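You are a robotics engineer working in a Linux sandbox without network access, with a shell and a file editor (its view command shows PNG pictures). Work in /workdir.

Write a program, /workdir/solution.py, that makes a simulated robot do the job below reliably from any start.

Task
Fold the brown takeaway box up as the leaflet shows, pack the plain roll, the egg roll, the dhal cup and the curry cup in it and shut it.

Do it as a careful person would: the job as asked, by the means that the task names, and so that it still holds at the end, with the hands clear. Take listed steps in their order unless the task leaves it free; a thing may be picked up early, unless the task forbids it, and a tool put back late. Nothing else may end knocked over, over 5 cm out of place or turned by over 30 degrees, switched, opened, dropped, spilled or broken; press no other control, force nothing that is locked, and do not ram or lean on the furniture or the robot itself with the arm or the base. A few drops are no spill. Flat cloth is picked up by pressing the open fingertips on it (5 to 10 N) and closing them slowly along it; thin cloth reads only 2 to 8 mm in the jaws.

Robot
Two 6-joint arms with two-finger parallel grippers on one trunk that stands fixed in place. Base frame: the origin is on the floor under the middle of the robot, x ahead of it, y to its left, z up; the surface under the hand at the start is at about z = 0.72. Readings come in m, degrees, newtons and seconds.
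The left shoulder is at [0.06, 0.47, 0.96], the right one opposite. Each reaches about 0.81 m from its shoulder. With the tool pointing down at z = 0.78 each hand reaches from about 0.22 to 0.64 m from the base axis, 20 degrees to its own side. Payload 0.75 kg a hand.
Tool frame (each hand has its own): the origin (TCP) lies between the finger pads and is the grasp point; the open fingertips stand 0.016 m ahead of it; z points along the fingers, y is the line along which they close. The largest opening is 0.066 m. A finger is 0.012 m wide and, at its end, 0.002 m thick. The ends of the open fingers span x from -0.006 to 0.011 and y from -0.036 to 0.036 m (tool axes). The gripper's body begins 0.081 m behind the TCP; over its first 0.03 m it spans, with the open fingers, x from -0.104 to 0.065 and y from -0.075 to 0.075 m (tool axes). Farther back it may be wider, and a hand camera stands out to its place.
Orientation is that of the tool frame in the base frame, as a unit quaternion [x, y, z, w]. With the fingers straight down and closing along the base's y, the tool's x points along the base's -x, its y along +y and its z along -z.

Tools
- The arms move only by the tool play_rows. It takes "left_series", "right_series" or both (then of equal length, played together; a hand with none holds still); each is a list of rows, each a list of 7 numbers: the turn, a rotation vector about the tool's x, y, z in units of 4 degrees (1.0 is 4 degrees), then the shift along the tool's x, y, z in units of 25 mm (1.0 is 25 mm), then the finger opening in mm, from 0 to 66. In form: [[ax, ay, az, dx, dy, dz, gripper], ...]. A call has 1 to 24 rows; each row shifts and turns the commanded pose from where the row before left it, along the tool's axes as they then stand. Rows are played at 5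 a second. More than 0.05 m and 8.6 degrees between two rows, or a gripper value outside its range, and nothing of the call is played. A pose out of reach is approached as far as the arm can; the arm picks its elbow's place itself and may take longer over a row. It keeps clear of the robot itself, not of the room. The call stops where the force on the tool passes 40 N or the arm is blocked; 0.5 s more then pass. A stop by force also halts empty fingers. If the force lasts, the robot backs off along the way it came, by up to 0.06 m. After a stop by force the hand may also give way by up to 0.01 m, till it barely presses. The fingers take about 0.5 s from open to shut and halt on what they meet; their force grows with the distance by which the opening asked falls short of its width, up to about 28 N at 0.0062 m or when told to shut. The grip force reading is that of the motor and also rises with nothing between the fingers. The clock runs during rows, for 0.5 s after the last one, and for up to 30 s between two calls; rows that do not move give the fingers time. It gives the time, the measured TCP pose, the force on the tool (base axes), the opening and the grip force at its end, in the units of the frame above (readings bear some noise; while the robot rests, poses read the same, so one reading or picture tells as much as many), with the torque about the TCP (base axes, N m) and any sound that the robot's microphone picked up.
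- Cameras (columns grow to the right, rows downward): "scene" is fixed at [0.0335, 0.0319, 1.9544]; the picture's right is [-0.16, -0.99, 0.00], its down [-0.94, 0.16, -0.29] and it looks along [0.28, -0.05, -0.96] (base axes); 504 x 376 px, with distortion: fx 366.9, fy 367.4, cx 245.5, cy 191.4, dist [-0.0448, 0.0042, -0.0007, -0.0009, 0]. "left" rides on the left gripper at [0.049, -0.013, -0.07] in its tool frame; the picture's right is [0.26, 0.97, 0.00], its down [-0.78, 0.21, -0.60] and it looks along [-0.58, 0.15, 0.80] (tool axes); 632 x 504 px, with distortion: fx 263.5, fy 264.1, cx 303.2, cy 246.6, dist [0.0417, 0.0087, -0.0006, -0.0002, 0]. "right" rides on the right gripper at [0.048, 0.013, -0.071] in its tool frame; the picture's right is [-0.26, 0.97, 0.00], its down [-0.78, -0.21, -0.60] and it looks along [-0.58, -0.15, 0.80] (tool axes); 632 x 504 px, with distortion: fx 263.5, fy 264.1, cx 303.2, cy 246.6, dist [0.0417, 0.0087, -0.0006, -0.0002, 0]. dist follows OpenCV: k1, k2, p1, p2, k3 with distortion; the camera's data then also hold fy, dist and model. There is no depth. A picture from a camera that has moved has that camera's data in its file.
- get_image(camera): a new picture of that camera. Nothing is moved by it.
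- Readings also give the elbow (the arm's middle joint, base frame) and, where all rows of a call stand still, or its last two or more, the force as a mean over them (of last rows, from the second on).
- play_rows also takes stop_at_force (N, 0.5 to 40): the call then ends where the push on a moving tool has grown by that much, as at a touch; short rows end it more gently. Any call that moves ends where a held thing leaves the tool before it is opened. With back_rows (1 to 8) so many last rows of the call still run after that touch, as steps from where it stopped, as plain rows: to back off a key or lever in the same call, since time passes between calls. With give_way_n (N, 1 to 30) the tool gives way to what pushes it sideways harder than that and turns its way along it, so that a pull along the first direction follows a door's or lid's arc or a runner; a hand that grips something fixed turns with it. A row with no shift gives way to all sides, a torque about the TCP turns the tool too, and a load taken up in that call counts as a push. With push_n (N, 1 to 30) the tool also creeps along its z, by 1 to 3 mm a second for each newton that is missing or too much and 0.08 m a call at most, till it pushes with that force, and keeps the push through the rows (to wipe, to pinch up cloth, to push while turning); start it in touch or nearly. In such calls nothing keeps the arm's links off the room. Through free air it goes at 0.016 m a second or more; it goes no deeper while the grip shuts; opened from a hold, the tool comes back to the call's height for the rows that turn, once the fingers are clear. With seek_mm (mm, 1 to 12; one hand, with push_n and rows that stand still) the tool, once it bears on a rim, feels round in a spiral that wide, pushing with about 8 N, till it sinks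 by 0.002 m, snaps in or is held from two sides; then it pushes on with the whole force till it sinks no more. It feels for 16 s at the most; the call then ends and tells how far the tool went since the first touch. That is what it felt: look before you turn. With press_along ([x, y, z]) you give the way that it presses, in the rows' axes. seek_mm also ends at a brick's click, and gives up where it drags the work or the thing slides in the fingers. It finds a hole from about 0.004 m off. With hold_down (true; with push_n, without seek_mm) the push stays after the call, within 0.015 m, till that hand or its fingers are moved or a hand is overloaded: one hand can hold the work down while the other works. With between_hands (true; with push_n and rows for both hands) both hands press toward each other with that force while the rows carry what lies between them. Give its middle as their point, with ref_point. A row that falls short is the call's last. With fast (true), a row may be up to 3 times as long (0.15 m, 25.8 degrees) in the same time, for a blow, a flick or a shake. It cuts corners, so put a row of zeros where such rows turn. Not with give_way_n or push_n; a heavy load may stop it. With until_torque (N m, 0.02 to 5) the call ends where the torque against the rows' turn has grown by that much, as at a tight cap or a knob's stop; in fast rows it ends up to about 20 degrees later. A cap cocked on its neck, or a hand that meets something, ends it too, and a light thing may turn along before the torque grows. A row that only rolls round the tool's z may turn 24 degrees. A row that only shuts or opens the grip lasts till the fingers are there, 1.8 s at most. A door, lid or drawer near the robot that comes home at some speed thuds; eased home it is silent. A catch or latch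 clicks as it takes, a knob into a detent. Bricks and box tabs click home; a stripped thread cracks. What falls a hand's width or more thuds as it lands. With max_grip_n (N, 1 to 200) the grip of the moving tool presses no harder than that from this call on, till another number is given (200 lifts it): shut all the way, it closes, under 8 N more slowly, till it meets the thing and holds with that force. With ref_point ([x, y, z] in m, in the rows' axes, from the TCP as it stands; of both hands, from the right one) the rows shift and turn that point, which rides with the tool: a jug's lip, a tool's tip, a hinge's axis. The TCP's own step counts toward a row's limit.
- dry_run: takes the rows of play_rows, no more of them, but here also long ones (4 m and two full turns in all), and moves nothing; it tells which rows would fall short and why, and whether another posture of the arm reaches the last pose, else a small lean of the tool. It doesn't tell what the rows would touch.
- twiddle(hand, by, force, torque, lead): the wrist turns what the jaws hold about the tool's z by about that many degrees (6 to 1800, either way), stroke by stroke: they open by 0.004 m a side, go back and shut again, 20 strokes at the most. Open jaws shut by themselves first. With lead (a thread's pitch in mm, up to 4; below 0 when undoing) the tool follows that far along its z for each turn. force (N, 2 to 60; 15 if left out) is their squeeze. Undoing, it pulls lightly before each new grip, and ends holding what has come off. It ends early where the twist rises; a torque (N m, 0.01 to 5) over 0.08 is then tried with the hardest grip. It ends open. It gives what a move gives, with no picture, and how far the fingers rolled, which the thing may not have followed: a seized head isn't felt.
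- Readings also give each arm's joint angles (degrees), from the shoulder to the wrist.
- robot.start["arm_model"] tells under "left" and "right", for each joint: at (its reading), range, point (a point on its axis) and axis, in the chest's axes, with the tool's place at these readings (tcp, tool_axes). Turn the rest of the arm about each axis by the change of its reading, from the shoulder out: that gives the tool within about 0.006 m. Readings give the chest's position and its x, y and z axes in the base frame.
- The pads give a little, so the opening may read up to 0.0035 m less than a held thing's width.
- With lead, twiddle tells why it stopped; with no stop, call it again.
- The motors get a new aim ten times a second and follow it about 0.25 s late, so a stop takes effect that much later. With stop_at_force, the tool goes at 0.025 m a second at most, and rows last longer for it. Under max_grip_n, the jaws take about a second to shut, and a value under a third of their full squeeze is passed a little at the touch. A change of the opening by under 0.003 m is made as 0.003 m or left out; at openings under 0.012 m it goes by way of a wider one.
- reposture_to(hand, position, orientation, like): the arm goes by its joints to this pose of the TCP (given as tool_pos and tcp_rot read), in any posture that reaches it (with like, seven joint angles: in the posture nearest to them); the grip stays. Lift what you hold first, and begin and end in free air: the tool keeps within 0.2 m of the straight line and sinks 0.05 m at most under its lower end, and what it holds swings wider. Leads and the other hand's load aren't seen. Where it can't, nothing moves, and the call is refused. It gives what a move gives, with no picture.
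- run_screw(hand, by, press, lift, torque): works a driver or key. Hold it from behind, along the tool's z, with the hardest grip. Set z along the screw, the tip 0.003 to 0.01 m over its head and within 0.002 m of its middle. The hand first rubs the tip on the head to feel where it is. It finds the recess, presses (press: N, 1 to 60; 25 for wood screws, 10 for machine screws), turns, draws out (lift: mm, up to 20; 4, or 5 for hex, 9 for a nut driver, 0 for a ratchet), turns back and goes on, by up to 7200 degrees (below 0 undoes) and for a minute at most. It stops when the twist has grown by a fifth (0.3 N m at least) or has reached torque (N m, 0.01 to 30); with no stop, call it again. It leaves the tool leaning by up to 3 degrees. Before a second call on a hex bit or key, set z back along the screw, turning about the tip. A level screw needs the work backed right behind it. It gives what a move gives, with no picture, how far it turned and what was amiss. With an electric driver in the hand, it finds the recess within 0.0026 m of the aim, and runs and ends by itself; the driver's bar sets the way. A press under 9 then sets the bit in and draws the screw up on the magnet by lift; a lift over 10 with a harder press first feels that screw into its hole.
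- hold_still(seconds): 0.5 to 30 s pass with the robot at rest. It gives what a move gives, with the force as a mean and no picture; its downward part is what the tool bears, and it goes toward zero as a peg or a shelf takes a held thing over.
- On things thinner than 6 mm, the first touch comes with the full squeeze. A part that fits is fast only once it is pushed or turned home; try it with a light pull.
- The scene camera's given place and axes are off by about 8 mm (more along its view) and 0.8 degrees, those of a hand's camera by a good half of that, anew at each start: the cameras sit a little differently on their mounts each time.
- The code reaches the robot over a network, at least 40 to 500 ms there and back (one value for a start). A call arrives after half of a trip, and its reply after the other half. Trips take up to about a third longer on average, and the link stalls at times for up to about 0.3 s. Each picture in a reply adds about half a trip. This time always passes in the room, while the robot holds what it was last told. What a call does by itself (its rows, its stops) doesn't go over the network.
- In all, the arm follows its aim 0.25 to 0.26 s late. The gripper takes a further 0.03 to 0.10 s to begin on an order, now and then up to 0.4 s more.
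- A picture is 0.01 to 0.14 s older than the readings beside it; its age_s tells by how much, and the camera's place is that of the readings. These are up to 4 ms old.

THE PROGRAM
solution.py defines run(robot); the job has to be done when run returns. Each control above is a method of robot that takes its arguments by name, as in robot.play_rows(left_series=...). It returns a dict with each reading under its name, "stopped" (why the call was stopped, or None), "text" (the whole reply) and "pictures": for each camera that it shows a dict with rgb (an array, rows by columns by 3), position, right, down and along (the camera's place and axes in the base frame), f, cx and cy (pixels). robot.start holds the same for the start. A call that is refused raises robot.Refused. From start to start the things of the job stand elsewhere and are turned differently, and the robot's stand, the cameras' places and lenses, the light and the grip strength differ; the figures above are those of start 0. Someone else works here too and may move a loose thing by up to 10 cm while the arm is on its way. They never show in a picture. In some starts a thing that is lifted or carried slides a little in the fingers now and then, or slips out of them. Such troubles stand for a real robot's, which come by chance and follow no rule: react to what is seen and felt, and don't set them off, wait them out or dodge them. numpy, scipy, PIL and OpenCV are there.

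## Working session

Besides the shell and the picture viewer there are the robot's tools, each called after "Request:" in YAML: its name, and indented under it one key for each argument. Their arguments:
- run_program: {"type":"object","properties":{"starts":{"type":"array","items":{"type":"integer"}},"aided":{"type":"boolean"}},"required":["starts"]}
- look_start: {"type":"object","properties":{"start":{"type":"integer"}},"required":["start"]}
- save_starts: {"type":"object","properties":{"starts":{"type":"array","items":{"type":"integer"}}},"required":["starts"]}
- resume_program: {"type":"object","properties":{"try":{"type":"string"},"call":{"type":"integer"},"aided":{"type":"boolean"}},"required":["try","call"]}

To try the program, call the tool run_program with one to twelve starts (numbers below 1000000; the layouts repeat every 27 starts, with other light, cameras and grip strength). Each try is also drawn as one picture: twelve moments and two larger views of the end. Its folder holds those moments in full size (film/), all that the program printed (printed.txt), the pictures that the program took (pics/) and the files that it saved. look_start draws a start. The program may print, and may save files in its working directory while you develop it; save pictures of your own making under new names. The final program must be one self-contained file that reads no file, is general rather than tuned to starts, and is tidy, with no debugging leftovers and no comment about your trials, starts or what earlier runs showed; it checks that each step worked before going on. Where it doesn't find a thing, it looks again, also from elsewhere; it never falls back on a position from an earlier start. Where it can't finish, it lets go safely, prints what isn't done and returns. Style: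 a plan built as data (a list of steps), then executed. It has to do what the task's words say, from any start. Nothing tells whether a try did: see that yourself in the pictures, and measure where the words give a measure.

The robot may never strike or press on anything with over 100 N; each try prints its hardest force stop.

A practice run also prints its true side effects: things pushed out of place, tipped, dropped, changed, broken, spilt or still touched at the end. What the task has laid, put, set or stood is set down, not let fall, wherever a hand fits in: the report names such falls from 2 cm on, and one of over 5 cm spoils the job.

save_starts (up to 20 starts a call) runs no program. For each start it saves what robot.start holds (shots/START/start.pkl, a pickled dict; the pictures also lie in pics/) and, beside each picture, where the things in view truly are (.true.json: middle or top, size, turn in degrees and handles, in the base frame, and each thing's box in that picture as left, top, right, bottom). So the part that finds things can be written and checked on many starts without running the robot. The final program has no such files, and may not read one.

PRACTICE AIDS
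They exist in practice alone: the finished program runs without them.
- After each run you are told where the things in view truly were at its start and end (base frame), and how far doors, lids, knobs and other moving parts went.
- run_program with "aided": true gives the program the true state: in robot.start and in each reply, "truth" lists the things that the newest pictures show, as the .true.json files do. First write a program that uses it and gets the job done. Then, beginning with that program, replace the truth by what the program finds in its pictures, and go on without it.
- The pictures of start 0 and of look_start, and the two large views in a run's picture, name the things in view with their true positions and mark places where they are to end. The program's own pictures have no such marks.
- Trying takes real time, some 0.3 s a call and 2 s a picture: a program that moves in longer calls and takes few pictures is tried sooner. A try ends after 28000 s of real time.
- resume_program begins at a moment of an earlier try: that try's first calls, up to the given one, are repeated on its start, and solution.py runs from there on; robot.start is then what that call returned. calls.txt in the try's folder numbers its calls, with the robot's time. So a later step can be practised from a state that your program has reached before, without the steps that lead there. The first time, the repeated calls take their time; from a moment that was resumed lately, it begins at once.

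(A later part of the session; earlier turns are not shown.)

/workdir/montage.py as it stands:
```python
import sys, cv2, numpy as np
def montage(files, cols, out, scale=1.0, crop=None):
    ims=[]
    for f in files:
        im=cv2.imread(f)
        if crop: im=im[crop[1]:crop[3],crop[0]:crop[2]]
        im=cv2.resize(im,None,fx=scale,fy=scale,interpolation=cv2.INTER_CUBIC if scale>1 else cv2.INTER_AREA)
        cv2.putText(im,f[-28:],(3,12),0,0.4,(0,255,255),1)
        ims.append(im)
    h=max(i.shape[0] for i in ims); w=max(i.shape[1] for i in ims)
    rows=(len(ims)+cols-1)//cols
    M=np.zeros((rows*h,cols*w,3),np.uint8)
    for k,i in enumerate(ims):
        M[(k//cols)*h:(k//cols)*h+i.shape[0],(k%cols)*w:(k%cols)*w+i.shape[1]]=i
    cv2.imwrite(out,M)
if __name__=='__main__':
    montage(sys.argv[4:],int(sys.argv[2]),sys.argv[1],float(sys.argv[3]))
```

View /workdir/v/m1.png

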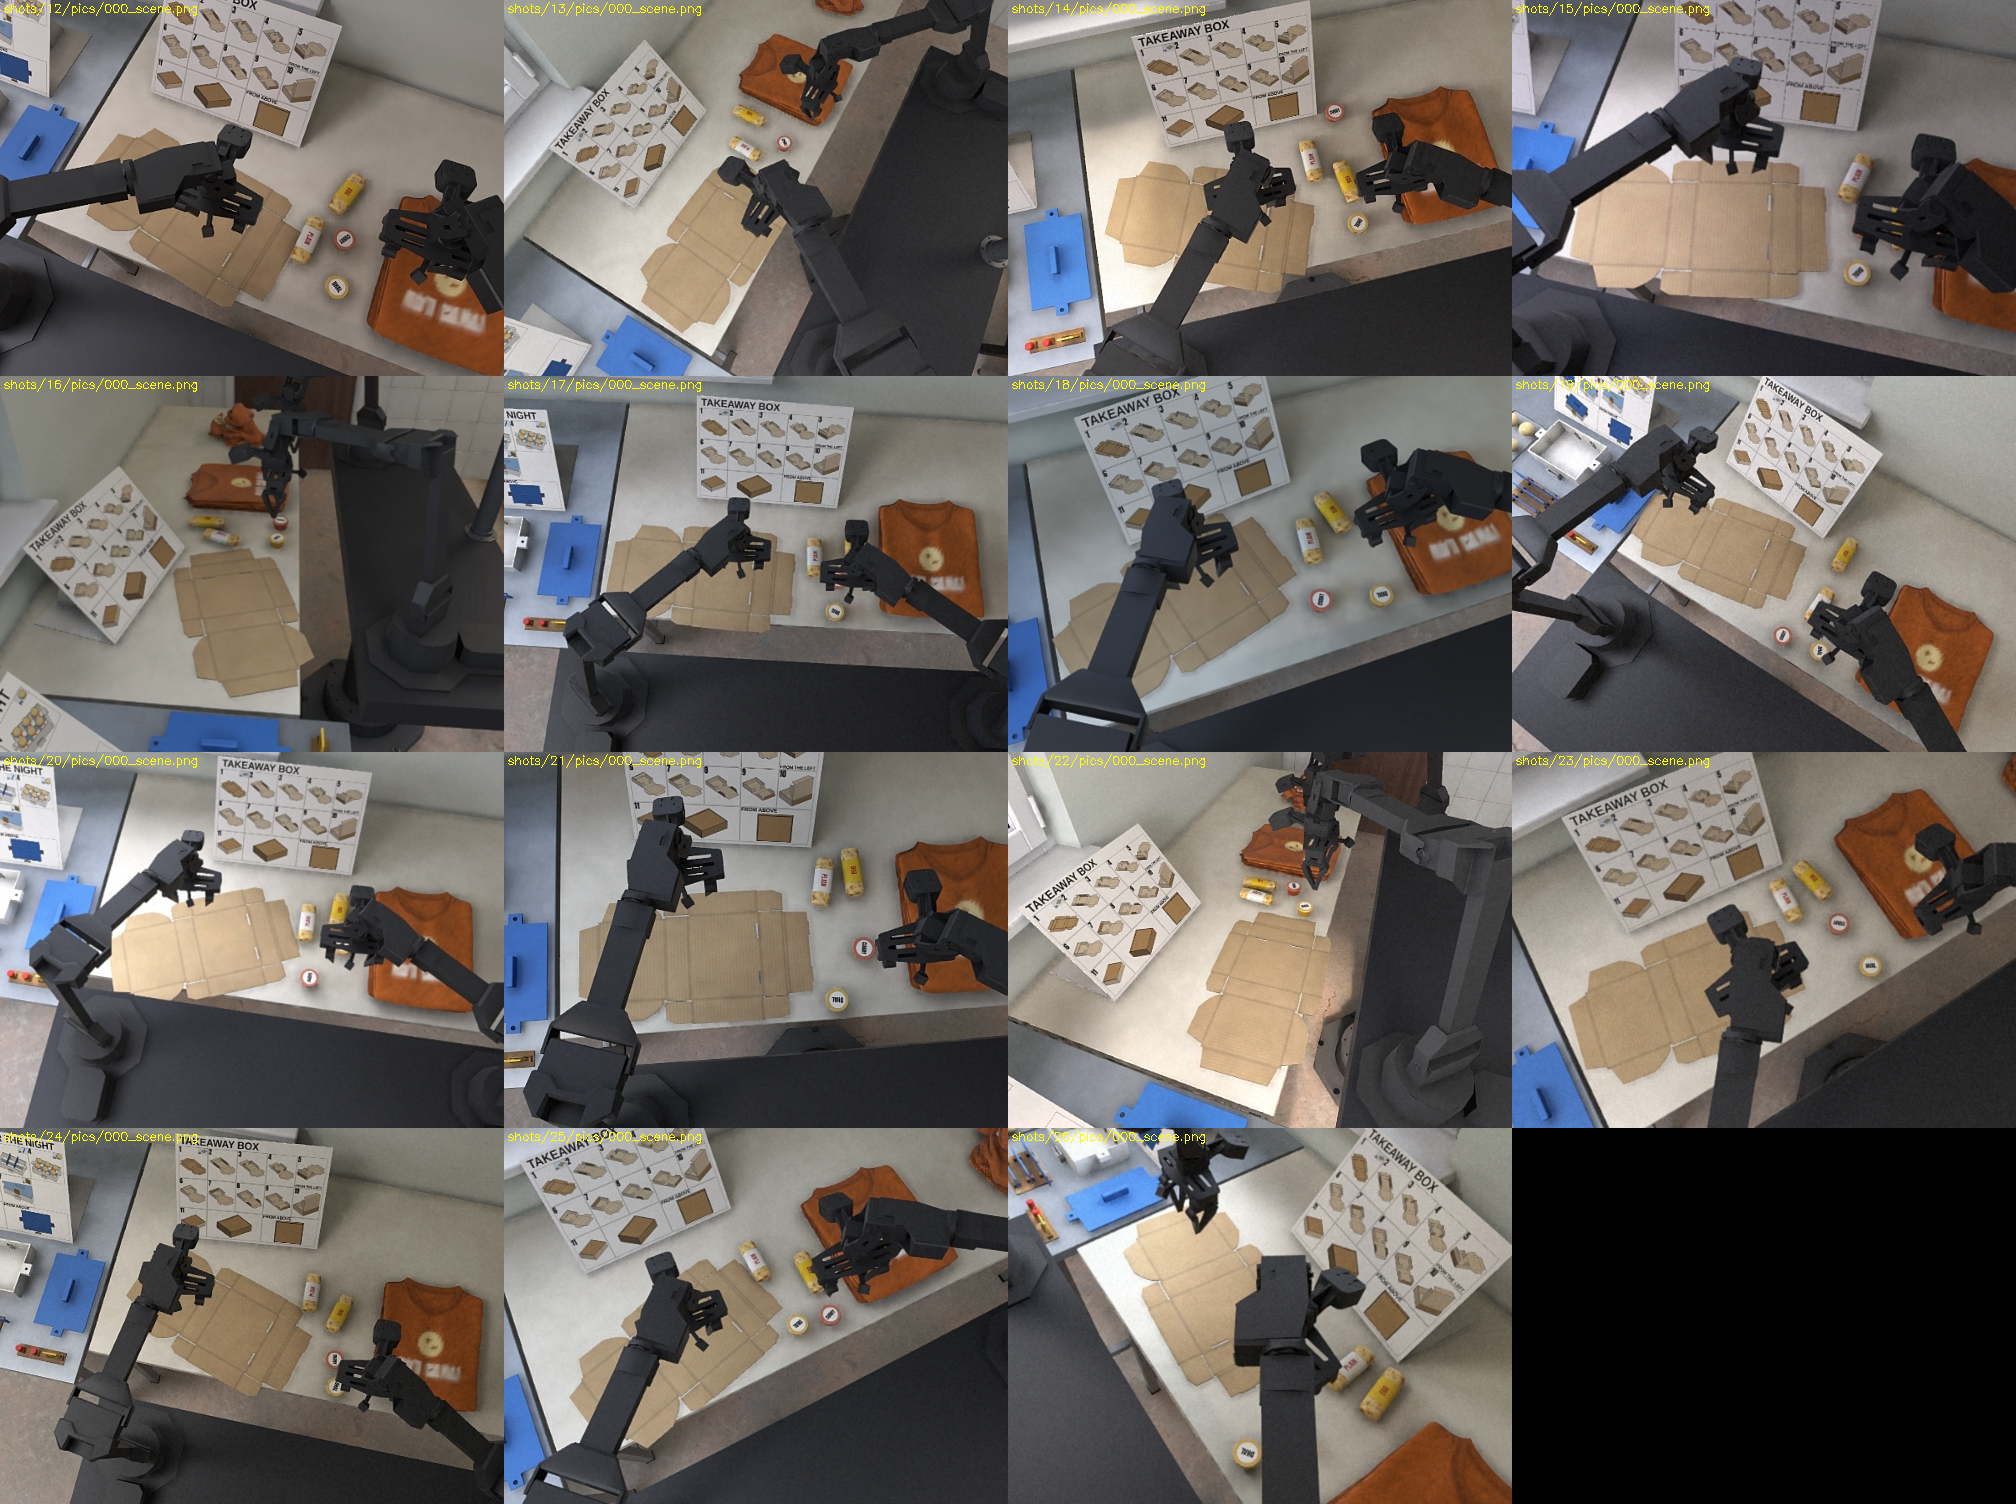

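```bash
cd /workdir; cat > lib0.py <<'E'
import numpy as np, cv2, pickle
from scipy.spatial.transform import Rotation as Rot
np.set_printoptions(precision=4, suppress=True, linewidth=160)
DOWN = np.array([[-1.,0,0],[0,1,0],[0,0,-1]])
def rz(d): return Rot.from_euler('z',d,degrees=True).as_matrix()
def ry(d): return Rot.from_euler('y',d,degrees=True).as_matrix()
def rx(d): return Rot.from_euler('x',d,degrees=True).as_matrix()
class Bot:
    def __init__(s, robot):
        s.r=robot; s.last=robot.start
        s.cmd={h:s.pose(h) for h in ('left','right')}
        s.grip={h:s.last[h+'_width']*1000 for h in ('left','right')}
    def pose(s,h):
        return np.array(s.last[h+'_tool_pos'],float), Rot.from_quat(s.last[h+'_tcp_rot']).as_matrix()
    def rows(s,h,p,R,g=None,step=0.03,turn=7.0,n=None):
        p0,R0=s.cmd[h]
        g=s.grip[h] if g is None else g
        rv=Rot.from_matrix(R0.T@R).as_rotvec()
        if n is None: n=max(1,int(np.ceil(max(np.linalg.norm(p-p0)/step,np.degrees(np.linalg.norm(rv))/turn))))
        out=[]
        for k in range(n):
            Rk=R0@Rot.from_rotvec(rv*k/n).as_matrix()
            out.append([*(np.degrees(rv)/n/4),*(Rk.T@(p-p0)/n/0.025),float(g)])
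        return out
    def go(s,h,p,R=None,g=None,step=0.03,turn=7.0,**kw):
        p=np.array(p,float); R=s.cmd[h][1] if R is None else R
        rows=s.rows(h,p,R,g,step,turn)
        for k in range(0,len(rows),24):
            s.last=s.r.play_rows(**{h+'_series':[[float(x) for x in r] for r in rows[k:k+24]]},**kw)
            if s.last['stopped']: print('STOP',s.last['stopped']); break
        s.cmd[h]=(p,R)
        if g is not None: s.grip[h]=g
        pm,Rm=s.pose(h)
        print(h,'cmd',p,'err mm',(pm-p)*1000,'rot',np.degrees(Rot.from_matrix(Rm@R.T).as_rotvec()),'F',s.last[h+'_force'],'t',s.last['t'])
        return s.last
E
cat > t1.py <<'E'
def run(robot):
    b=Bot(robot)
    r=b.go('left',[0.45,0.30,1.0],ry(-15)@DOWN)
    print(r['text']); print(r.keys(), r['pictures'].keys())
    r=robot.get_image(camera='left'); print(r['text']); print(r.keys())
    for p in ([0.58,0.36,0.93],[0.58,0.25,0.93],[0.60,0.16,0.93],[0.55,0.2,0.86],[0.55,0.33,0.86]):
        b.go('left',p,ry(-20)@DOWN)
        robot.get_image(camera='left')
    b.go('left',[0.45,0.3,0.95],DOWN)
    for p in ([0.42,0.2,0.88],[0.40,0.33,0.88],[0.38,0.5,0.88]):
        b.go('left',p,ry(30)@DOWN)
        robot.get_image(camera='left')
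    b.go('left',[0.3,0.7,1.0],DOWN)
    robot.get_image(camera='scene')
    pickle.dump(robot.start.get('truth'),open('truth.pkl','wb'))
    print(robot.start.get('truth'))
    print([m for m in dir(robot) if not m.startswith('_')])
E
cat lib0.py t1.py > solution.py
```

```text
(no output)
```

Request:
run_program:
  starts: [0]
  aided: true

```text
start 0: the program ran to its end; ended at 26 s after 21 calls; force stops 0; side effects: none; picture: runs/003_start0/film.png
truly, at the start (base frame, m): brown takeaway box middle [0.371, 0.312, 0.721], turned 9.0 degrees; plain roll middle [0.619, 0.075, 0.733], turned 6.0 degrees; brown takeaway box inside top [0.371, 0.314, 0.723], turned 9.0 degrees; egg roll middle [0.47, -0.033, 0.733], turned -77.0 degrees; dhal cup middle [0.456, 0.054, 0.734], turned -112.0 degrees; curry cup middle [0.315, 0.034, 0.734], turned -126.0 degrees; brown takeaway box back wall middle [0.354, 0.419, 0.721], turned to -0.0 degrees (shut 90.0, open 0.0); brown takeaway box right back ear middle [0.476, 0.438, 0.721], turned to 0.0 degrees (shut 90.0, open 0.0); brown takeaway box right side middle [0.493, 0.332, 0.721], turned to 0.0 degrees (shut 90.0, open 0.0); brown takeaway box left back ear middle [0.233, 0.399, 0.721], turned to 0.0 degrees (shut 90.0, open 0.0); brown takeaway box left side middle [0.25, 0.293, 0.721], turned to -0.0 degrees (shut 90.0, open 0.0); brown takeaway box lid middle [0.338, 0.521, 0.721], turned to -0.0 degrees (shut 90.0, open 0.0); brown takeaway box front wall middle [0.388, 0.205, 0.721], turned to -0.0 degrees (shut 90.0, open 0.0); brown takeaway box right lid wing middle [0.448, 0.542, 0.721], turned to 0.0 degrees (shut 90.0, open 0.0); brown takeaway box wall top middle [0.393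, 0.176, 0.721], turned to -0.0 degrees (shut 90.0, open 0.0); brown takeaway box right front ear middle [0.51, 0.226, 0.721], turned to -0.0 degrees (shut 90.0, open 0.0)
truly, at the end (base frame, m): brown takeaway box middle [0.371, 0.312, 0.721], turned 9.0 degrees; plain roll middle [0.619, 0.075, 0.733], turned 6.0 degrees; brown takeaway box inside top [0.371, 0.314, 0.723], turned 9.0 degrees; egg roll middle [0.47, -0.033, 0.733], turned -77.0 degrees; dhal cup middle [0.456, 0.054, 0.734], turned -112.0 degrees; curry cup middle [0.315, 0.034, 0.734], turned -126.0 degrees; yellow day tag middle [0.202, 0.743, 0.748], turned -90.0 degrees; brown takeaway box lid flap middle [0.322, 0.618, 0.721], turned to -0.0 degrees (shut 90.0, open 0.0); blue tub lid middle [0.395, 0.76, 0.736], turned 0.0 degrees; peg holder middle [0.202, 0.785, 0.729], turned -90.0 degrees; brown takeaway box lid middle [0.338, 0.521, 0.721], turned to -0.0 degrees (shut 90.0, open 0.0); brown takeaway box left lid wing middle [0.226, 0.506, 0.721], turned to 0.0 degrees (shut 90.0, open 0.0); brown takeaway box right lid wing middle [0.448, 0.542, 0.721], turned to 0.0 degrees (shut 90.0, open 0.0); brown takeaway box back wall middle [0.354, 0.419, 0.721], turned to -0.0 degrees (shut 90.0, open 0.0); brown takeaway box left back ear middle [0.233, 0.399, 0.721], turned to 0.0 degrees (shut 90.0, open 0.0); folded orange t-shirt middle [0.469, -0.272, 0.749], turned -89.0 degrees
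truly, parts that move: brown takeaway box back wall turns from 90 (shut) to 0 (open) degrees: -0 at the start, -0 to -0 on the way, -0 at the end; brown takeaway box right back ear turns from 90 (shut) to 0 (open) degrees: 0 at the start, 0 to 0 on the way, 0 at the end; brown takeaway box right side turns from 90 (shut) to 0 (open) degrees: 0 at the start, 0 to 0 on the way, 0 at the end; brown takeaway box left back ear turns from 90 (shut) to 0 (open) degrees: 0 at the start, 0 to 0 on the way, 0 at the end; brown takeaway box left side turns from 90 (shut) to 0 (open) degrees: -0 at the start, -0 to -0 on the way, -0 at the end; brown takeaway box lid turns from 90 (shut) to 0 (open) degrees: -0 at the start, -0 to -0 on the way, -0 at the end; brown takeaway box front wall turns from 90 (shut) to 0 (open) degrees: -0 at the start, -0 to -0 on the way, -0 at the end; brown takeaway box right lid wing turns from 90 (shut) to 0 (open) degrees: 0 at the start, 0 to 0 on the way, 0 at the end
g roll', 'centre': [0.47, -0.033, 0.733], 'size': [0.042, 0.115, 0.027], 'yaw': -77.0, 'tilt': 0, 'foot_top_z': [0.72, 0.747]}, {'name': 'dhal cup', 'centre': [0.456, 0.054, 0.734], 'size': [0.051, 0.051, 0.028], 'yaw': -112.0, 'tilt': 0, 'foot_top_z': [0.72, 0.748]}, {'name': 'curry cup', 'centre': [0.315, 0.034, 0.734], 'size': [0.051, 0.051, 0.028], 'yaw': -126.0, 'tilt': 0, 'foot_top_z': [0.72, 0.748]}, {'name': 'brown takeaway box back wall', 'centre': [0.354, 0.419, 0.721], 'moves': 'turns', 'axis': [0.99, 0.16, 0.0], 'pivot': [0.358, 0.393, 0.721], 'now': -0.0, 'shut_open': [90.0, 0.0]}, {'name': 'brown takeaway box right back ear', 'centre': [0.476, 0.438, 0.721], 'handles': [[0.468, 0.46, 0.721]], 'moves': 'turns', 'axis': [0.99, 0.16, 0.0], 'pivot': [0.481, 0.409, 0.721],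 'now': 0.0, 'shut_open': [90.0, 0.0]}, {'name': 'brown takeaway box right side', 'centre': [0.493, 0.332, 0.721], 'moves': 'turns', 'axis': [0.16, -0.99, 0.0], 'pivot': [0.466, 0.328, 0.721], 'now': 0.0, 'shut_open': [90.0, 0.0]}, {'name': 'brown takeaway box left back ear', 'centre': [0.233, 0.399, 0.721], 'handles': [[0.24, 0.423, 0.721]], 'moves': 'turns', 'axis': [0.99, 0.16, 0.0], 'pivot': [0.237, 0.37, 0.721], 'now': 0.0, 'shut_open': [90.0, 0.0]}, {'name': 'brown takeaway box left side', 'centre': [0.25, 0.293, 0.721], 'moves': 'turns', 'axis': [-0.16, 0.99, 0.0], 'pivot': [0.276, 0.297, 0.721], 'now': -0.0, 'shut_open': [90.0, 0.0]}, {'name': 'brown takeaway box lid', 'centre': [0.338, 0.521, 0.721], 'moves': 'turns', 'axis': [0.99, 0.16, 0.0], 'pivot': [0.35, 0.445, 0.721], 'now': -0.0, 'shut_open': [90.0, 0.0]}, {'name': 'brown takeaway box front wall', 'centre': [0.388, 0.205, 0.721], 'moves': 'turns', 'axis': [-0.99, -0.16, 0.0], 'pivot': [0.384, 0.232, 0.721], 'now': -0.0, 'shut_open': [90.0, 0.0]}, {'name': 'brown takeaway box right lid wing', 'centre': [0.448, 0.542, 0.721], 'handles': [[0.463, 0.557, 0.721]], 'moves': 'turns', 'axis': [0.16, -0.99, 0.0], 'pivot': [0.429, 0.535, 0.721], 'now': 0.0, 'shut_open': [90.0, 0.0]}, {'name': 'brown takeaway box wall top', 'centre': [0.393, 0.176, 0.721], 'moves': 'turns', 'axis': [-0.99, -0.16, 0.0], 'pivot': [0.393, 0.179, 0.721], 'now': -0.0, 'shut_open': [90.0, 0.0]}, {'name': 'brown takeaway box right front ear', 'centre': [0.51, 0.226, 0.721], 'handles': [[0.509, 0.203, 0.721]], 'moves': 'turns', 'axis': [-0.99, -0.16, 0.0], 'pivot': [0.506, 0.255, 0.721], 'now': -0.0, 'shut_open': [90.0, 0.0]}]
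['Refused', 'start']
```

```bash
cd /workdir; ls runs/003_start0 runs/003_start0/*/; cut -c1-400 runs/003_start0/printed.txt | head -70; cat runs/003_start0/calls.txt | cut -c1-200
```

```text
runs/003_start0:
calls.txt
film
film.png
pics
printed.txt
solution.py
truth.pkl

runs/003_start0/film/:
00_0s.png
01_6s.png
02_6s.png
03_13s.png
04_13s.png
05_20s.png
06_20s.png
07_26s.png
08_26s.png
09_26s.png
10_26s.png
11_26s.png

runs/003_start0/pics/:
000_left.json
000_left.png
000_right.json
000_right.png
000_scene.json
000_scene.png
002_left.json
002_left.png
004_left.json
004_left.png
007_left.json
007_left.png
009_left.json
009_left.png
011_left.json
011_left.png
014_left.json
014_left.png
017_left.json
017_left.png
020_left.json
020_left.png
022_left.json
022_left.png
025_scene.json
025_scene.png
left cmd [0.45 0.3  1.  ] err mm [-2.4  2.5 -0.2] rot [ 0.0299  0.2952 -0.2272] F [-3.9, 2.6, -1.2] t 1.5
t: 1.5
left_tool_pos: [0.4476, 0.3025, 0.9998]
left_tcp_rot: [0.002, 0.992, 0.0, 0.128]
left_force: [-3.9, 2.6, -1.2]
left_wrist_torque: [0.02, 0.1, -0.06]
left_width: 0.066
left_gripper_force: 0.1
left_joint angles: [26.4, 4.4, 0.0, 97.4, -7.1, 65.2, 28.4]
left_elbow: [0.1338, 0.433, 1.2539]
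right_tool_pos: [0.3917, -0.6123, 0.9685]
right_tcp_rot: [0.002, 1.0, 0.003, -0.014]
right_force: [-1.0, -0.1, -0.7]
right_wrist_torque: [0.02, -0.04, 0.03]
right_width: 0.066
right_gripper_force: 0.2
right_joint angles: [-23.1, 3.8, 0.0, 103.1, -0.3, 74.7, -22.9]
right_elbow: [0.133, -0.5011, 1.2551]
left joints allow a turn about the tool's z of: [200.0, -140.0]
chest position: [0.0001, -0.0001, 0.96]
chest axes: [[1.0, 0.0, 0.0], [0.0, 1.0, 0.0], [0.0, 0.0, 1.0]]
dict_keys(['stopped', 'text', 't', 'left_tool_pos', 'left_tcp_rot', 'left_force', 'left_wrist_torque', 'left_width', 'left_gripper_force', 'left_joint angles', 'left_elbow', 'right_tool_pos', 'right_tcp_rot', 'right_force', 'right_wrist_torque', 'right_width', 'right_gripper_force', 'right_joint angles', 'right_elbow', "left joints allow a turn about the tool's z of", 'chest position', 'chest axes
taken
dict_keys(['stopped', 'text', 'taken', 'truth', 'pictures'])
left cmd [0.58 0.36 0.93] err mm [-4.2 -0.1 -1.2] rot [-0.1327  0.661   0.0929] F [-5.7, 1.6, -0.2] t 4.0
left cmd [0.58 0.25 0.93] err mm [-1.2  0.6 -1.5] rot [-0.073   0.5481 -0.2455] F [-8.5, 3.9, -1.0] t 6.3
left cmd [0.6  0.16 0.93] err mm [ 0.4  1.  -1.5] rot [ 0.0398  0.5481 -0.2256] F [-9.7, 5.5, -1.0] t 8.6
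left cmd [0.55 0.2  0.86] err mm [ -1.7  -2.2 -10.6] rot [ 0.6635  1.2448 -0.4646] F [8.1, -5.2, -1.5] t 10.8
left cmd [0.55 0.33 0.86] err mm [ 0.1  0.5 -8. ] rot [-0.0398  1.113   0.2258] F [6.9, -2.6, -2.5] t 13.2
left cmd [0.45 0.3  0.95] err mm [ 0.   1.5 -9.2] rot [ 0.6875  0.9167 -0.2292] F [0.2, 0.7, -3.9] t 15.5
left cmd [0.42 0.2  0.88] err mm [ 1.8  2.  -0.9] rot [ 0.3914 -0.0929  0.1324] F [-6.8, 4.3, 1.0] t 17.5
left cmd [0.4  0.33 0.88] err mm [ 1.2 -1.9 -4.7] rot [0.2808 0.7414 0.1621] F [7.4, -1.5, -1.9] t 19.9
left cmd [0.38 0.5  0.88] err mm [ 2.1 -4.9 -3.9] rot [-0.3023  0.4901  0.1996] F [6.2, -0.2, -1.4] t 22.5
left cmd [0.3 0.7 1. ] err mm [-0.8 -4.4 -8.1] rot [-1.7187  0.8021  0.2292] F [-0.3, 0.0, -3.2] t 25.6
[{'name': 'brown takeaway box', 'centre': [0.371, 0.312, 0.721], 'size': [0.193, 0.163, 0.003], 'yaw': 9.0, 'tilt': 0, 'foot_top_z': [0.72, 0.723]}, {'name': 'plain roll', 'centre': [0.619, 0.075, 0.733], 'size': [0.042, 0.115, 0.027], 'yaw': 6.0, 'tilt': 0, 'foot_top_z': [0.72, 0.747]}, {'name': 'brown takeaway box inside', 'top': [0.371, 0.314, 0.723], 'size': [0.166, 0.126], 'yaw': 9.0}, {'name
['Refused', 'start']
1 1.5 s play_rows
2 1.9 s get_image
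3 4.0 s play_rows
4 4.4 s get_image
5 6.3 s play_rows
6 6.8 s get_image
7 8.6 s play_rows
8 8.9 s get_image
9 10.8 s play_rows
10 11.1 s get_image
11 13.2 s play_rows
12 13.5 s get_image
13 15.5 s play_rows
14 17.5 s play_rows
15 17.9 s get_image
16 19.9 s play_rows
17 20.3 s get_image
18 22.5 s play_rows
19 22.8 s get_image
20 25.6 s play_rows
21 26.0 s get_image
```

View /workdir/runs/003_start0/film.png

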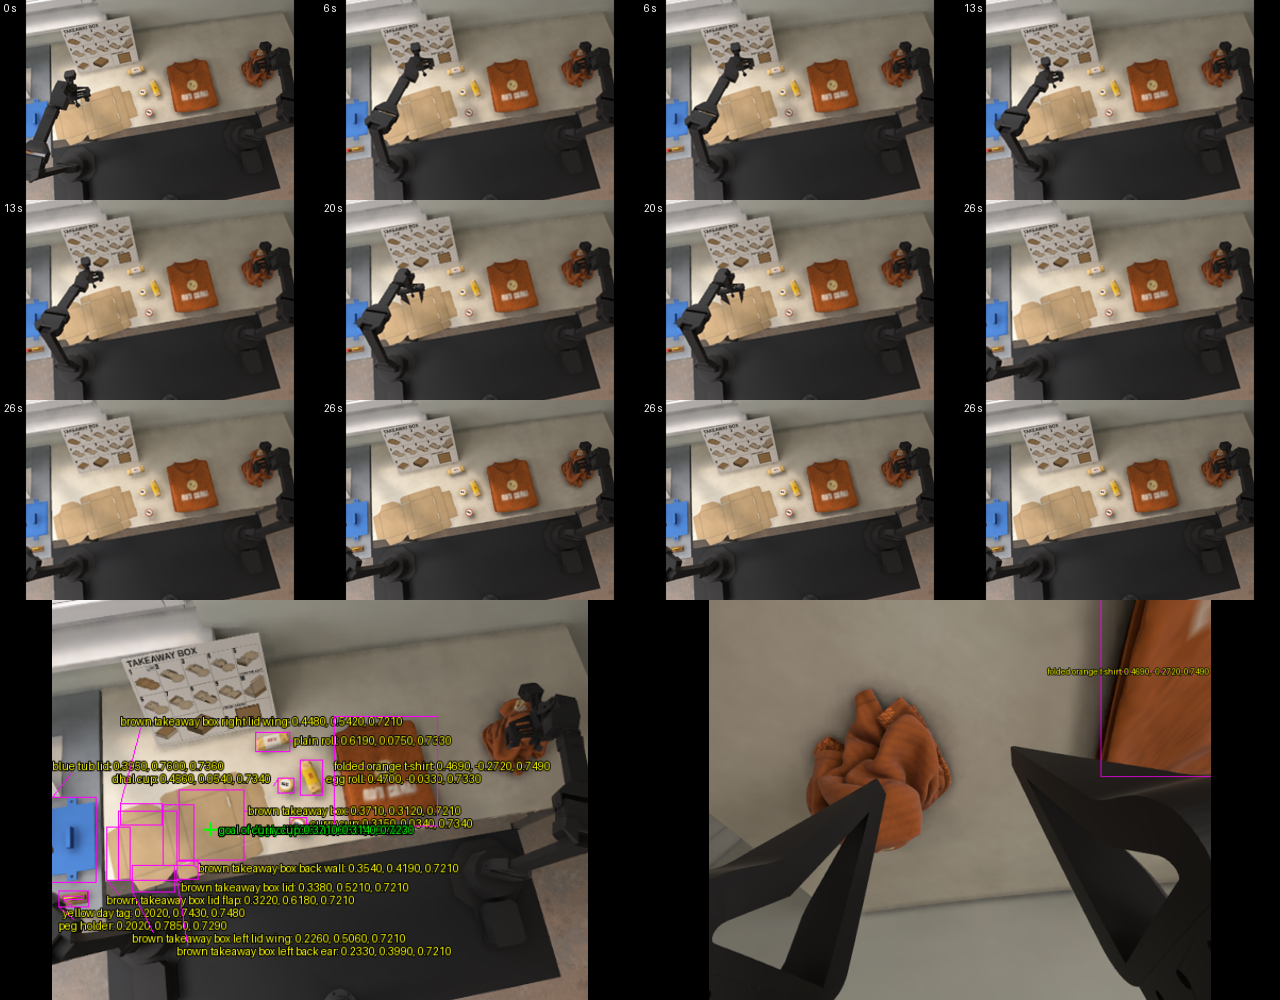

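```bash
cd /workdir; python3 -c "
import cv2,numpy as np
d='runs/003_start0/pics/'
ims=[cv2.rotate(cv2.imread(d+f'{n:03d}_left.png'),cv2.ROTATE_180) for n in (2,4,7,9,11,14)]
cv2.imwrite('v/a.png',np.vstack([np.hstack(ims[:3]),np.hstack(ims[3:])]))
ims=[cv2.rotate(cv2.imread(d+f'{n:03d}_left.png'),cv2.ROTATE_180) for n in (17,20,22)]
cv2.imwrite('v/b.png',np.hstack(ims))
"
```

```text
(no output)
```

View /workdir/v/a.png

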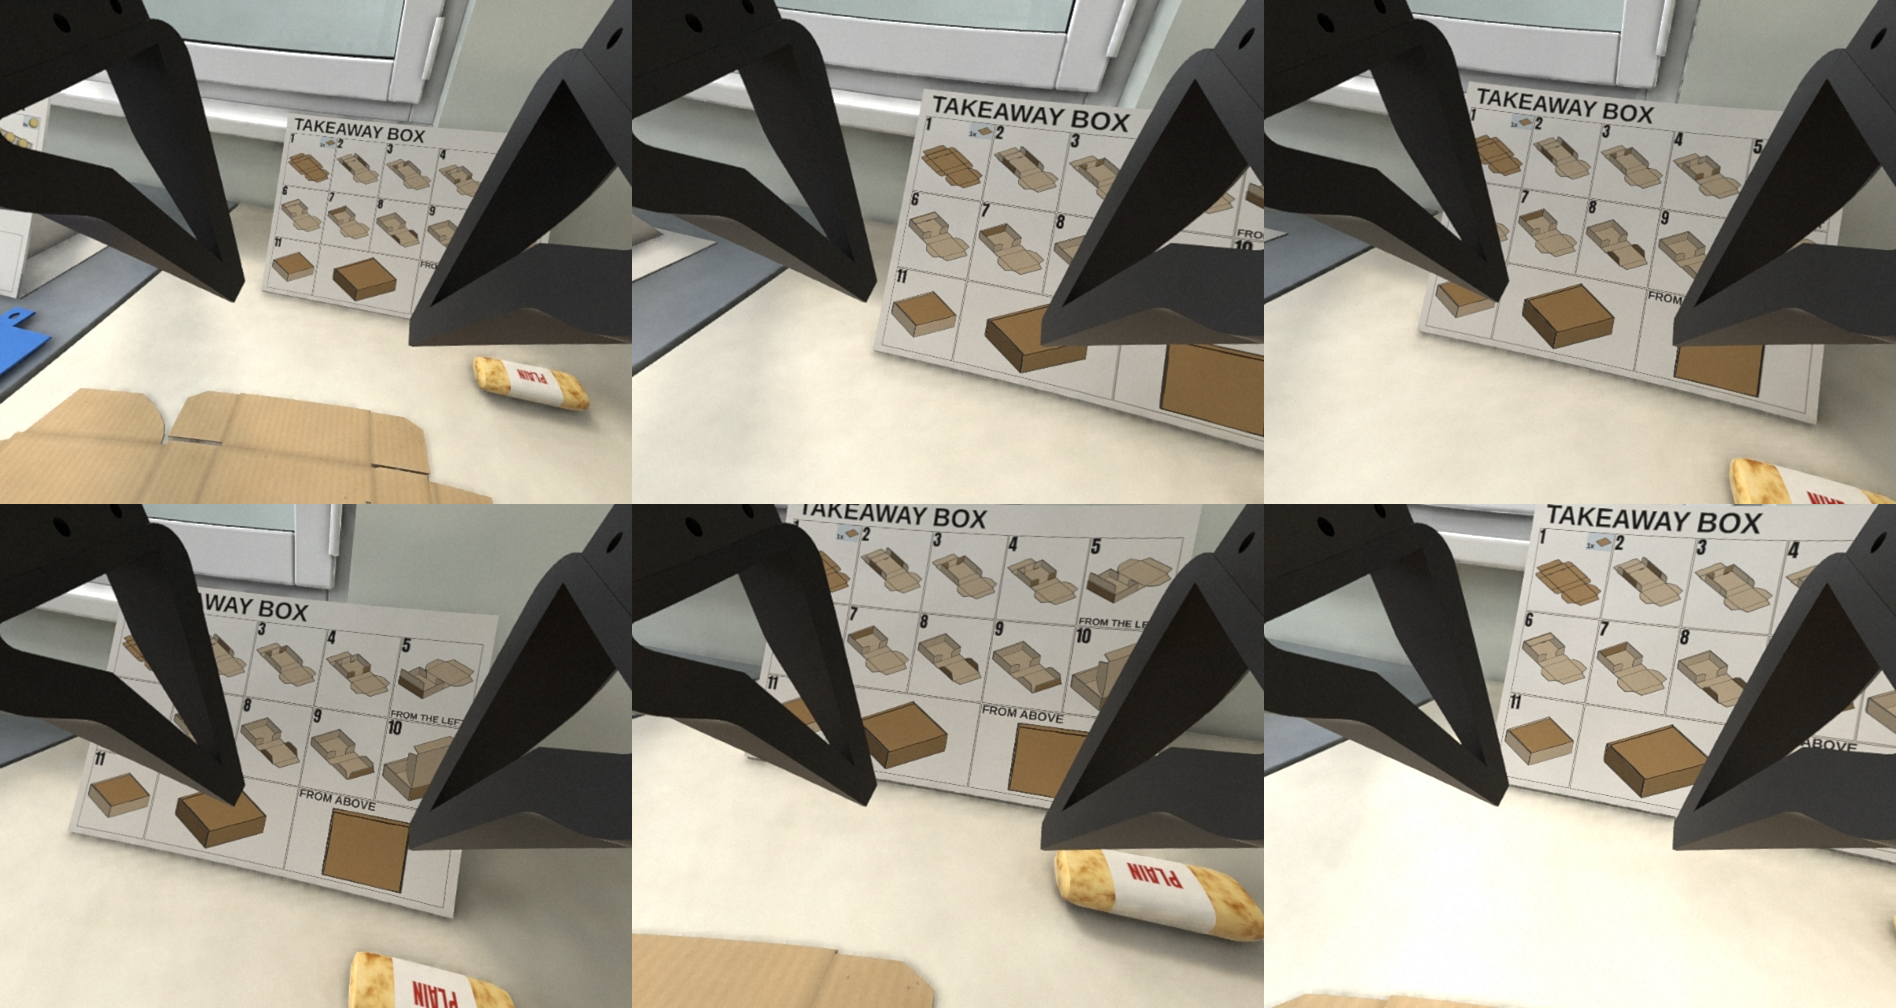

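View /workdir/v/b.png

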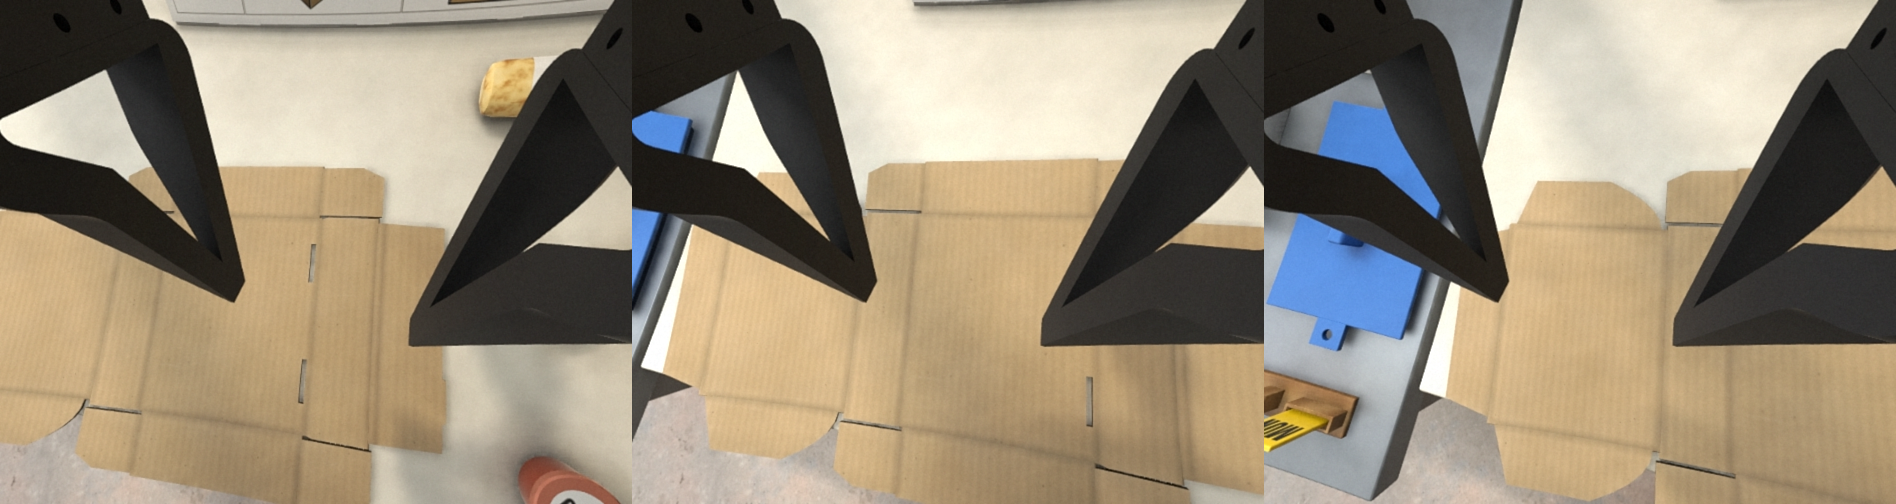

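```bash
cd /workdir; python3 -c "
import cv2,numpy as np
d='runs/003_start0/pics/'
a=cv2.rotate(cv2.imread(d+'011_left.png'),cv2.ROTATE_180)[20:300,200:560]
b=cv2.rotate(cv2.imread(d+'014_left.png'),cv2.ROTATE_180)[20:300,240:600]
c=cv2.rotate(cv2.imread(d+'009_left.png'),cv2.ROTATE_180)[110:390,160:520]
cv2.imwrite('v/a.png',cv2.resize(np.hstack([a[:200],b[:200,:240]]),None,fx=3.3,fy=3.3,interpolation=cv2.INTER_CUBIC))
"
```

```text
(no output)
```

View /workdir/v/a.png

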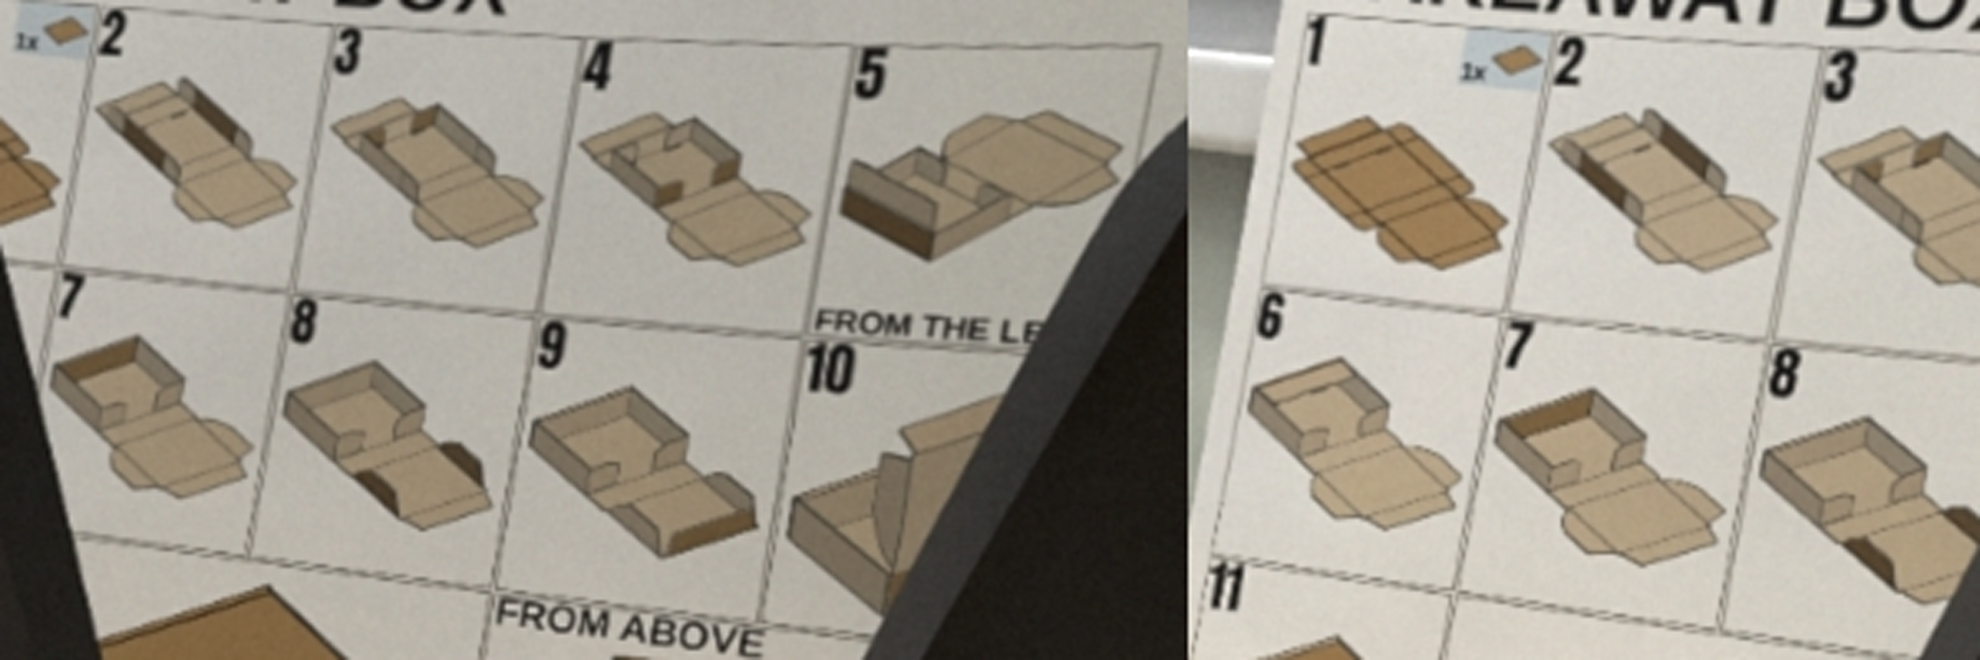

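```bash
cd /workdir; python3 -c "import mujoco" ; python3 -c "import matplotlib"; python3 -c "import numba"; which gcc g++ cc
cat > t2.py <<'E'
def look_at(eye_dir, up):
    z=np.array(eye_dir,float); z/=np.linalg.norm(z)
    x=np.array(up,float); x-=z*(x@z); x/=np.linalg.norm(x)
    return np.c_[x,np.cross(z,x),z]
def run(robot):
    b=Bot(robot)
    # blank pictures
    c=np.array([0.384,0.166,0]); Rb=rz(-10)
    for q in ([0.06,-0.10],[0.06,0.05],[0.06,0.22]):
        b.go('left',c+Rb@np.array([q[0],q[1],0.90]),Rb@ry(36)@DOWN,g=0 )
        robot.get_image(camera='left')
    # gripper pictures: left hand seen by right camera
    b.go('right',[0.35,-0.25,1.0],DOWN)
    b.go('right',[0.36,-0.07,1.0],rx(45)@rz(90)@DOWN,g=66)
    b.go('left',[0.36,0.09,0.97],DOWN,g=66)
    robot.get_image(camera='right')
    b.go('left',[0.36,0.09,0.97],rz(-90)@DOWN,g=66)
    robot.get_image(camera='right')
    b.go('left',[0.36,0.09,0.97],rz(-90)@DOWN,g=0)
    robot.get_image(camera='right')
    b.go('left',[0.36,0.09,0.97],rz(0)@DOWN,g=0)
    robot.get_image(camera='right')
    b.go('left',[0.36,0.09,0.97],rz(90)@DOWN,g=0)
    robot.get_image(camera='right')
    b.go('left',[0.36,0.09,0.97],rz(90)@DOWN,g=66)
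    robot.get_image(camera='right')
    b.go('left',[0.3,0.7,1.0],DOWN)
    robot.get_image(camera='scene')
E
cat lib0.py t2.py > solution.py
```

```text
Traceback (most recent call last):
  File "<string>", line 1, in <module>
    import matplotlib
ModuleNotFoundError: No module named 'matplotlib'
Traceback (most recent call last):
  File "<string>", line 1, in <module>
    import numba
ModuleNotFoundError: No module named 'numba'
which: no gcc in (/usr/local/sbin:/usr/local/bin:/usr/sbin:/usr/bin:/sbin:/bin)
which: no g++ in (/usr/local/sbin:/usr/local/bin:/usr/sbin:/usr/bin:/sbin:/bin)
which: no cc in (/usr/local/sbin:/usr/local/bin:/usr/sbin:/usr/bin:/sbin:/bin)
```

Request:
run_program:
  starts: [12]
  aided: true

```text
start 12: the program ran to its end; ended at 31 s after 22 calls; force stops 0; side effects: none; picture: runs/004_start12/film.png
truly, at the start (base frame, m): brown takeaway box middle [0.384, 0.166, 0.721], turned -10.0 degrees; plain roll middle [0.425, -0.055, 0.734], turned 85.0 degrees; brown takeaway box inside top [0.384, 0.167, 0.723], turned -10.0 degrees; egg roll middle [0.567, -0.107, 0.733], turned 73.0 degrees; dhal cup middle [0.344, -0.147, 0.734], turned -123.0 degrees; curry cup middle [0.453, -0.131, 0.734], turned 146.0 degrees; brown takeaway box front wall middle [0.365, 0.059, 0.721], turned to -0.0 degrees (shut 90.0, open 0.0); brown takeaway box wall top middle [0.359, 0.03, 0.721], turned to -0.0 degrees (shut 90.0, open 0.0); brown takeaway box left front ear middle [0.244, 0.082, 0.722], turned to -0.0 degrees (shut 90.0, open 0.0); brown takeaway box left side middle [0.263, 0.188, 0.721], turned to -0.0 degrees (shut 90.0, open 0.0); brown takeaway box inner wall middle [0.354, 0.001, 0.721], turned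 to -0.0 degrees (shut 90.0, open 0.0); brown takeaway box back wall middle [0.403, 0.272, 0.721], turned to -0.0 degrees (shut 90.0, open 0.0); brown takeaway box right front ear middle [0.486, 0.038, 0.721], turned to 0.0 degrees (shut 90.0, open 0.0); brown takeaway box right side middle [0.505, 0.144, 0.721], turned to 0.0 degrees (shut 90.0, open 0.0); brown takeaway box left back ear middle [0.282, 0.293, 0.721], turned to 0.0 degrees (shut 90.0, open 0.0); folded orange t-shirt middle [0.469, -0.372, 0.749], turned -89.0 degrees
truly, at the end (base frame, m): brown takeaway box middle [0.384, 0.166, 0.721], turned -10.0 degrees; plain roll middle [0.425, -0.055, 0.734], turned 85.0 degrees; brown takeaway box inside top [0.384, 0.167, 0.723], turned -10.0 degrees; egg roll middle [0.567, -0.107, 0.733], turned 73.0 degrees; dhal cup middle [0.344, -0.147, 0.734], turned -123.0 degrees; curry cup middle [0.453, -0.131, 0.734], turned 146.0 degrees; yellow day tag middle [0.202, 0.643, 0.748], turned -90.0 degrees; peg holder middle [0.202, 0.685, 0.729], turned -90.0 degrees; brown takeaway box inner wall middle [0.354, 0.001, 0.721], turned to -0.0 degrees (shut 90.0, open 0.0); brown takeaway box wall top middle [0.359, 0.03, 0.721], turned to -0.0 degrees (shut 90.0, open 0.0); blue tub lid middle [0.395, 0.66, 0.736], turned 0.0 degrees; short divider middle [0.235, 0.91, 0.743], turned -90.0 degrees; short divider middle [0.199, 0.91, 0.743], turned -90.0 degrees; long divider middle [0.271, 0.91, 0.743], turned -90.0 degrees; brown takeaway box front wall middle [0.365, 0.059, 0.721], turned to -0.0 degrees (shut 90.0, open 0.0); divider rack middle [0.235, 0.91, 0.729], turned -90.0 degrees
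truly, parts that move: brown takeaway box front wall turns from 90 (shut) to 0 (open) degrees: -0 at the start, -0 to -0 on the way, -0 at the end; brown takeaway box wall top turns from 90 (shut) to 0 (open) degrees: -0 at the start, -0 to -0 on the way, -0 at the end; brown takeaway box left front ear turns from 90 (shut) to 0 (open) degrees: -0 at the start, -0 to -0 on the way, -0 at the end; brown takeaway box left side turns from 90 (shut) to 0 (open) degrees: -0 at the start, -0 to -0 on the way, -0 at the end; brown takeaway box inner wall turns from 90 (shut) to 0 (open) degrees: -0 at the start, -0 to -0 on the way, -0 at the end; brown takeaway box back wall turns from 90 (shut) to 0 (open) degrees: -0 at the start, -0 to -0 on the way, -0 at the end; brown takeaway box right front ear turns from 90 (shut) to 0 (open) degrees: 0 at the start, 0 to 0 on the way, 0 at the end; brown takeaway box right side turns from 90 (shut) to 0 (open) degrees: 0 at the start, 0 to 0 on the way, 0 at the end
left cmd [0.4257 0.0571 0.9   ] err mm [-29.6236  18.0997  21.7   ] rot [ -0.2521 -10.1796   2.6458] F [-4.1, 3.9, 0.0] t 1.6
left cmd [0.4518 0.2048 0.9   ] err mm [-34.3709  17.8785  19.3   ] rot [-0.639  -9.5627  3.1545] F [9.2, -5.8, -0.2] t 3.7
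left cmd [0.4813 0.3722 0.9   ] err mm [-44.1911  18.0612  21.3   ] rot [-1.3265 -9.5031  3.2578] F [8.3, -2.6, -0.7] t 5.6
right cmd [ 0.35 -0.25  1.  ] err mm [ 1.1  2.3 -1.8] rot [-0.2292  0.4584 -0.2292] F [4.3, 4.9, 1.0] t 6.7
right cmd [ 0.36 -0.07  1.  ] err mm [-4.1 -1.3  0.2] rot [-0.5395 -0.2556 -0.0182] F [-5.0, -3.0, -0.4] t 10.3
left cmd [0.36 0.09 0.97] err mm [-43.5  18.9  10. ] rot [ -0.6882 -10.553    2.5235] F [-3.5, 4.1, -1.2] t 13.2
left cmd [0.36 0.09 0.97] err mm [-41.8  17.3  10.8] rot [ -0.8112 -10.7083   3.4072] F [-3.2, 3.4, -0.8] t 16.5
left cmd [0.36 0.09 0.97] err mm [-41.9  18.2  10.8] rot [ -0.4868 -10.709    3.0829] F [-2.6, 4.8, -0.9] t 17.9
left cmd [0.36 0.09 0.97] err mm [-42.4  17.2  10.5] rot [ -0.6889 -10.6778   2.4111] F [-2.4, 4.5, -1.4] t 21.2
left cmd [0.36 0.09 0.97] err mm [-41.6  16.5  10.8] rot [ -0.8114 -10.7101   2.2718] F [0.3, -0.6, 0.8] t 24.5
left cmd [0.36 0.09 0.97] err mm [-41.4  17.4  10.8] rot [ -0.5683 -10.7976   2.8415] F [-2.4, 4.2, -0.5] t 25.9
left cmd [0.3 0.7 1. ] err mm [-75.9   6.8 -22.6] rot [ -2.7548 -10.6749   3.0992] F [-1.2, -4.6, -1.9] t 30.8
```

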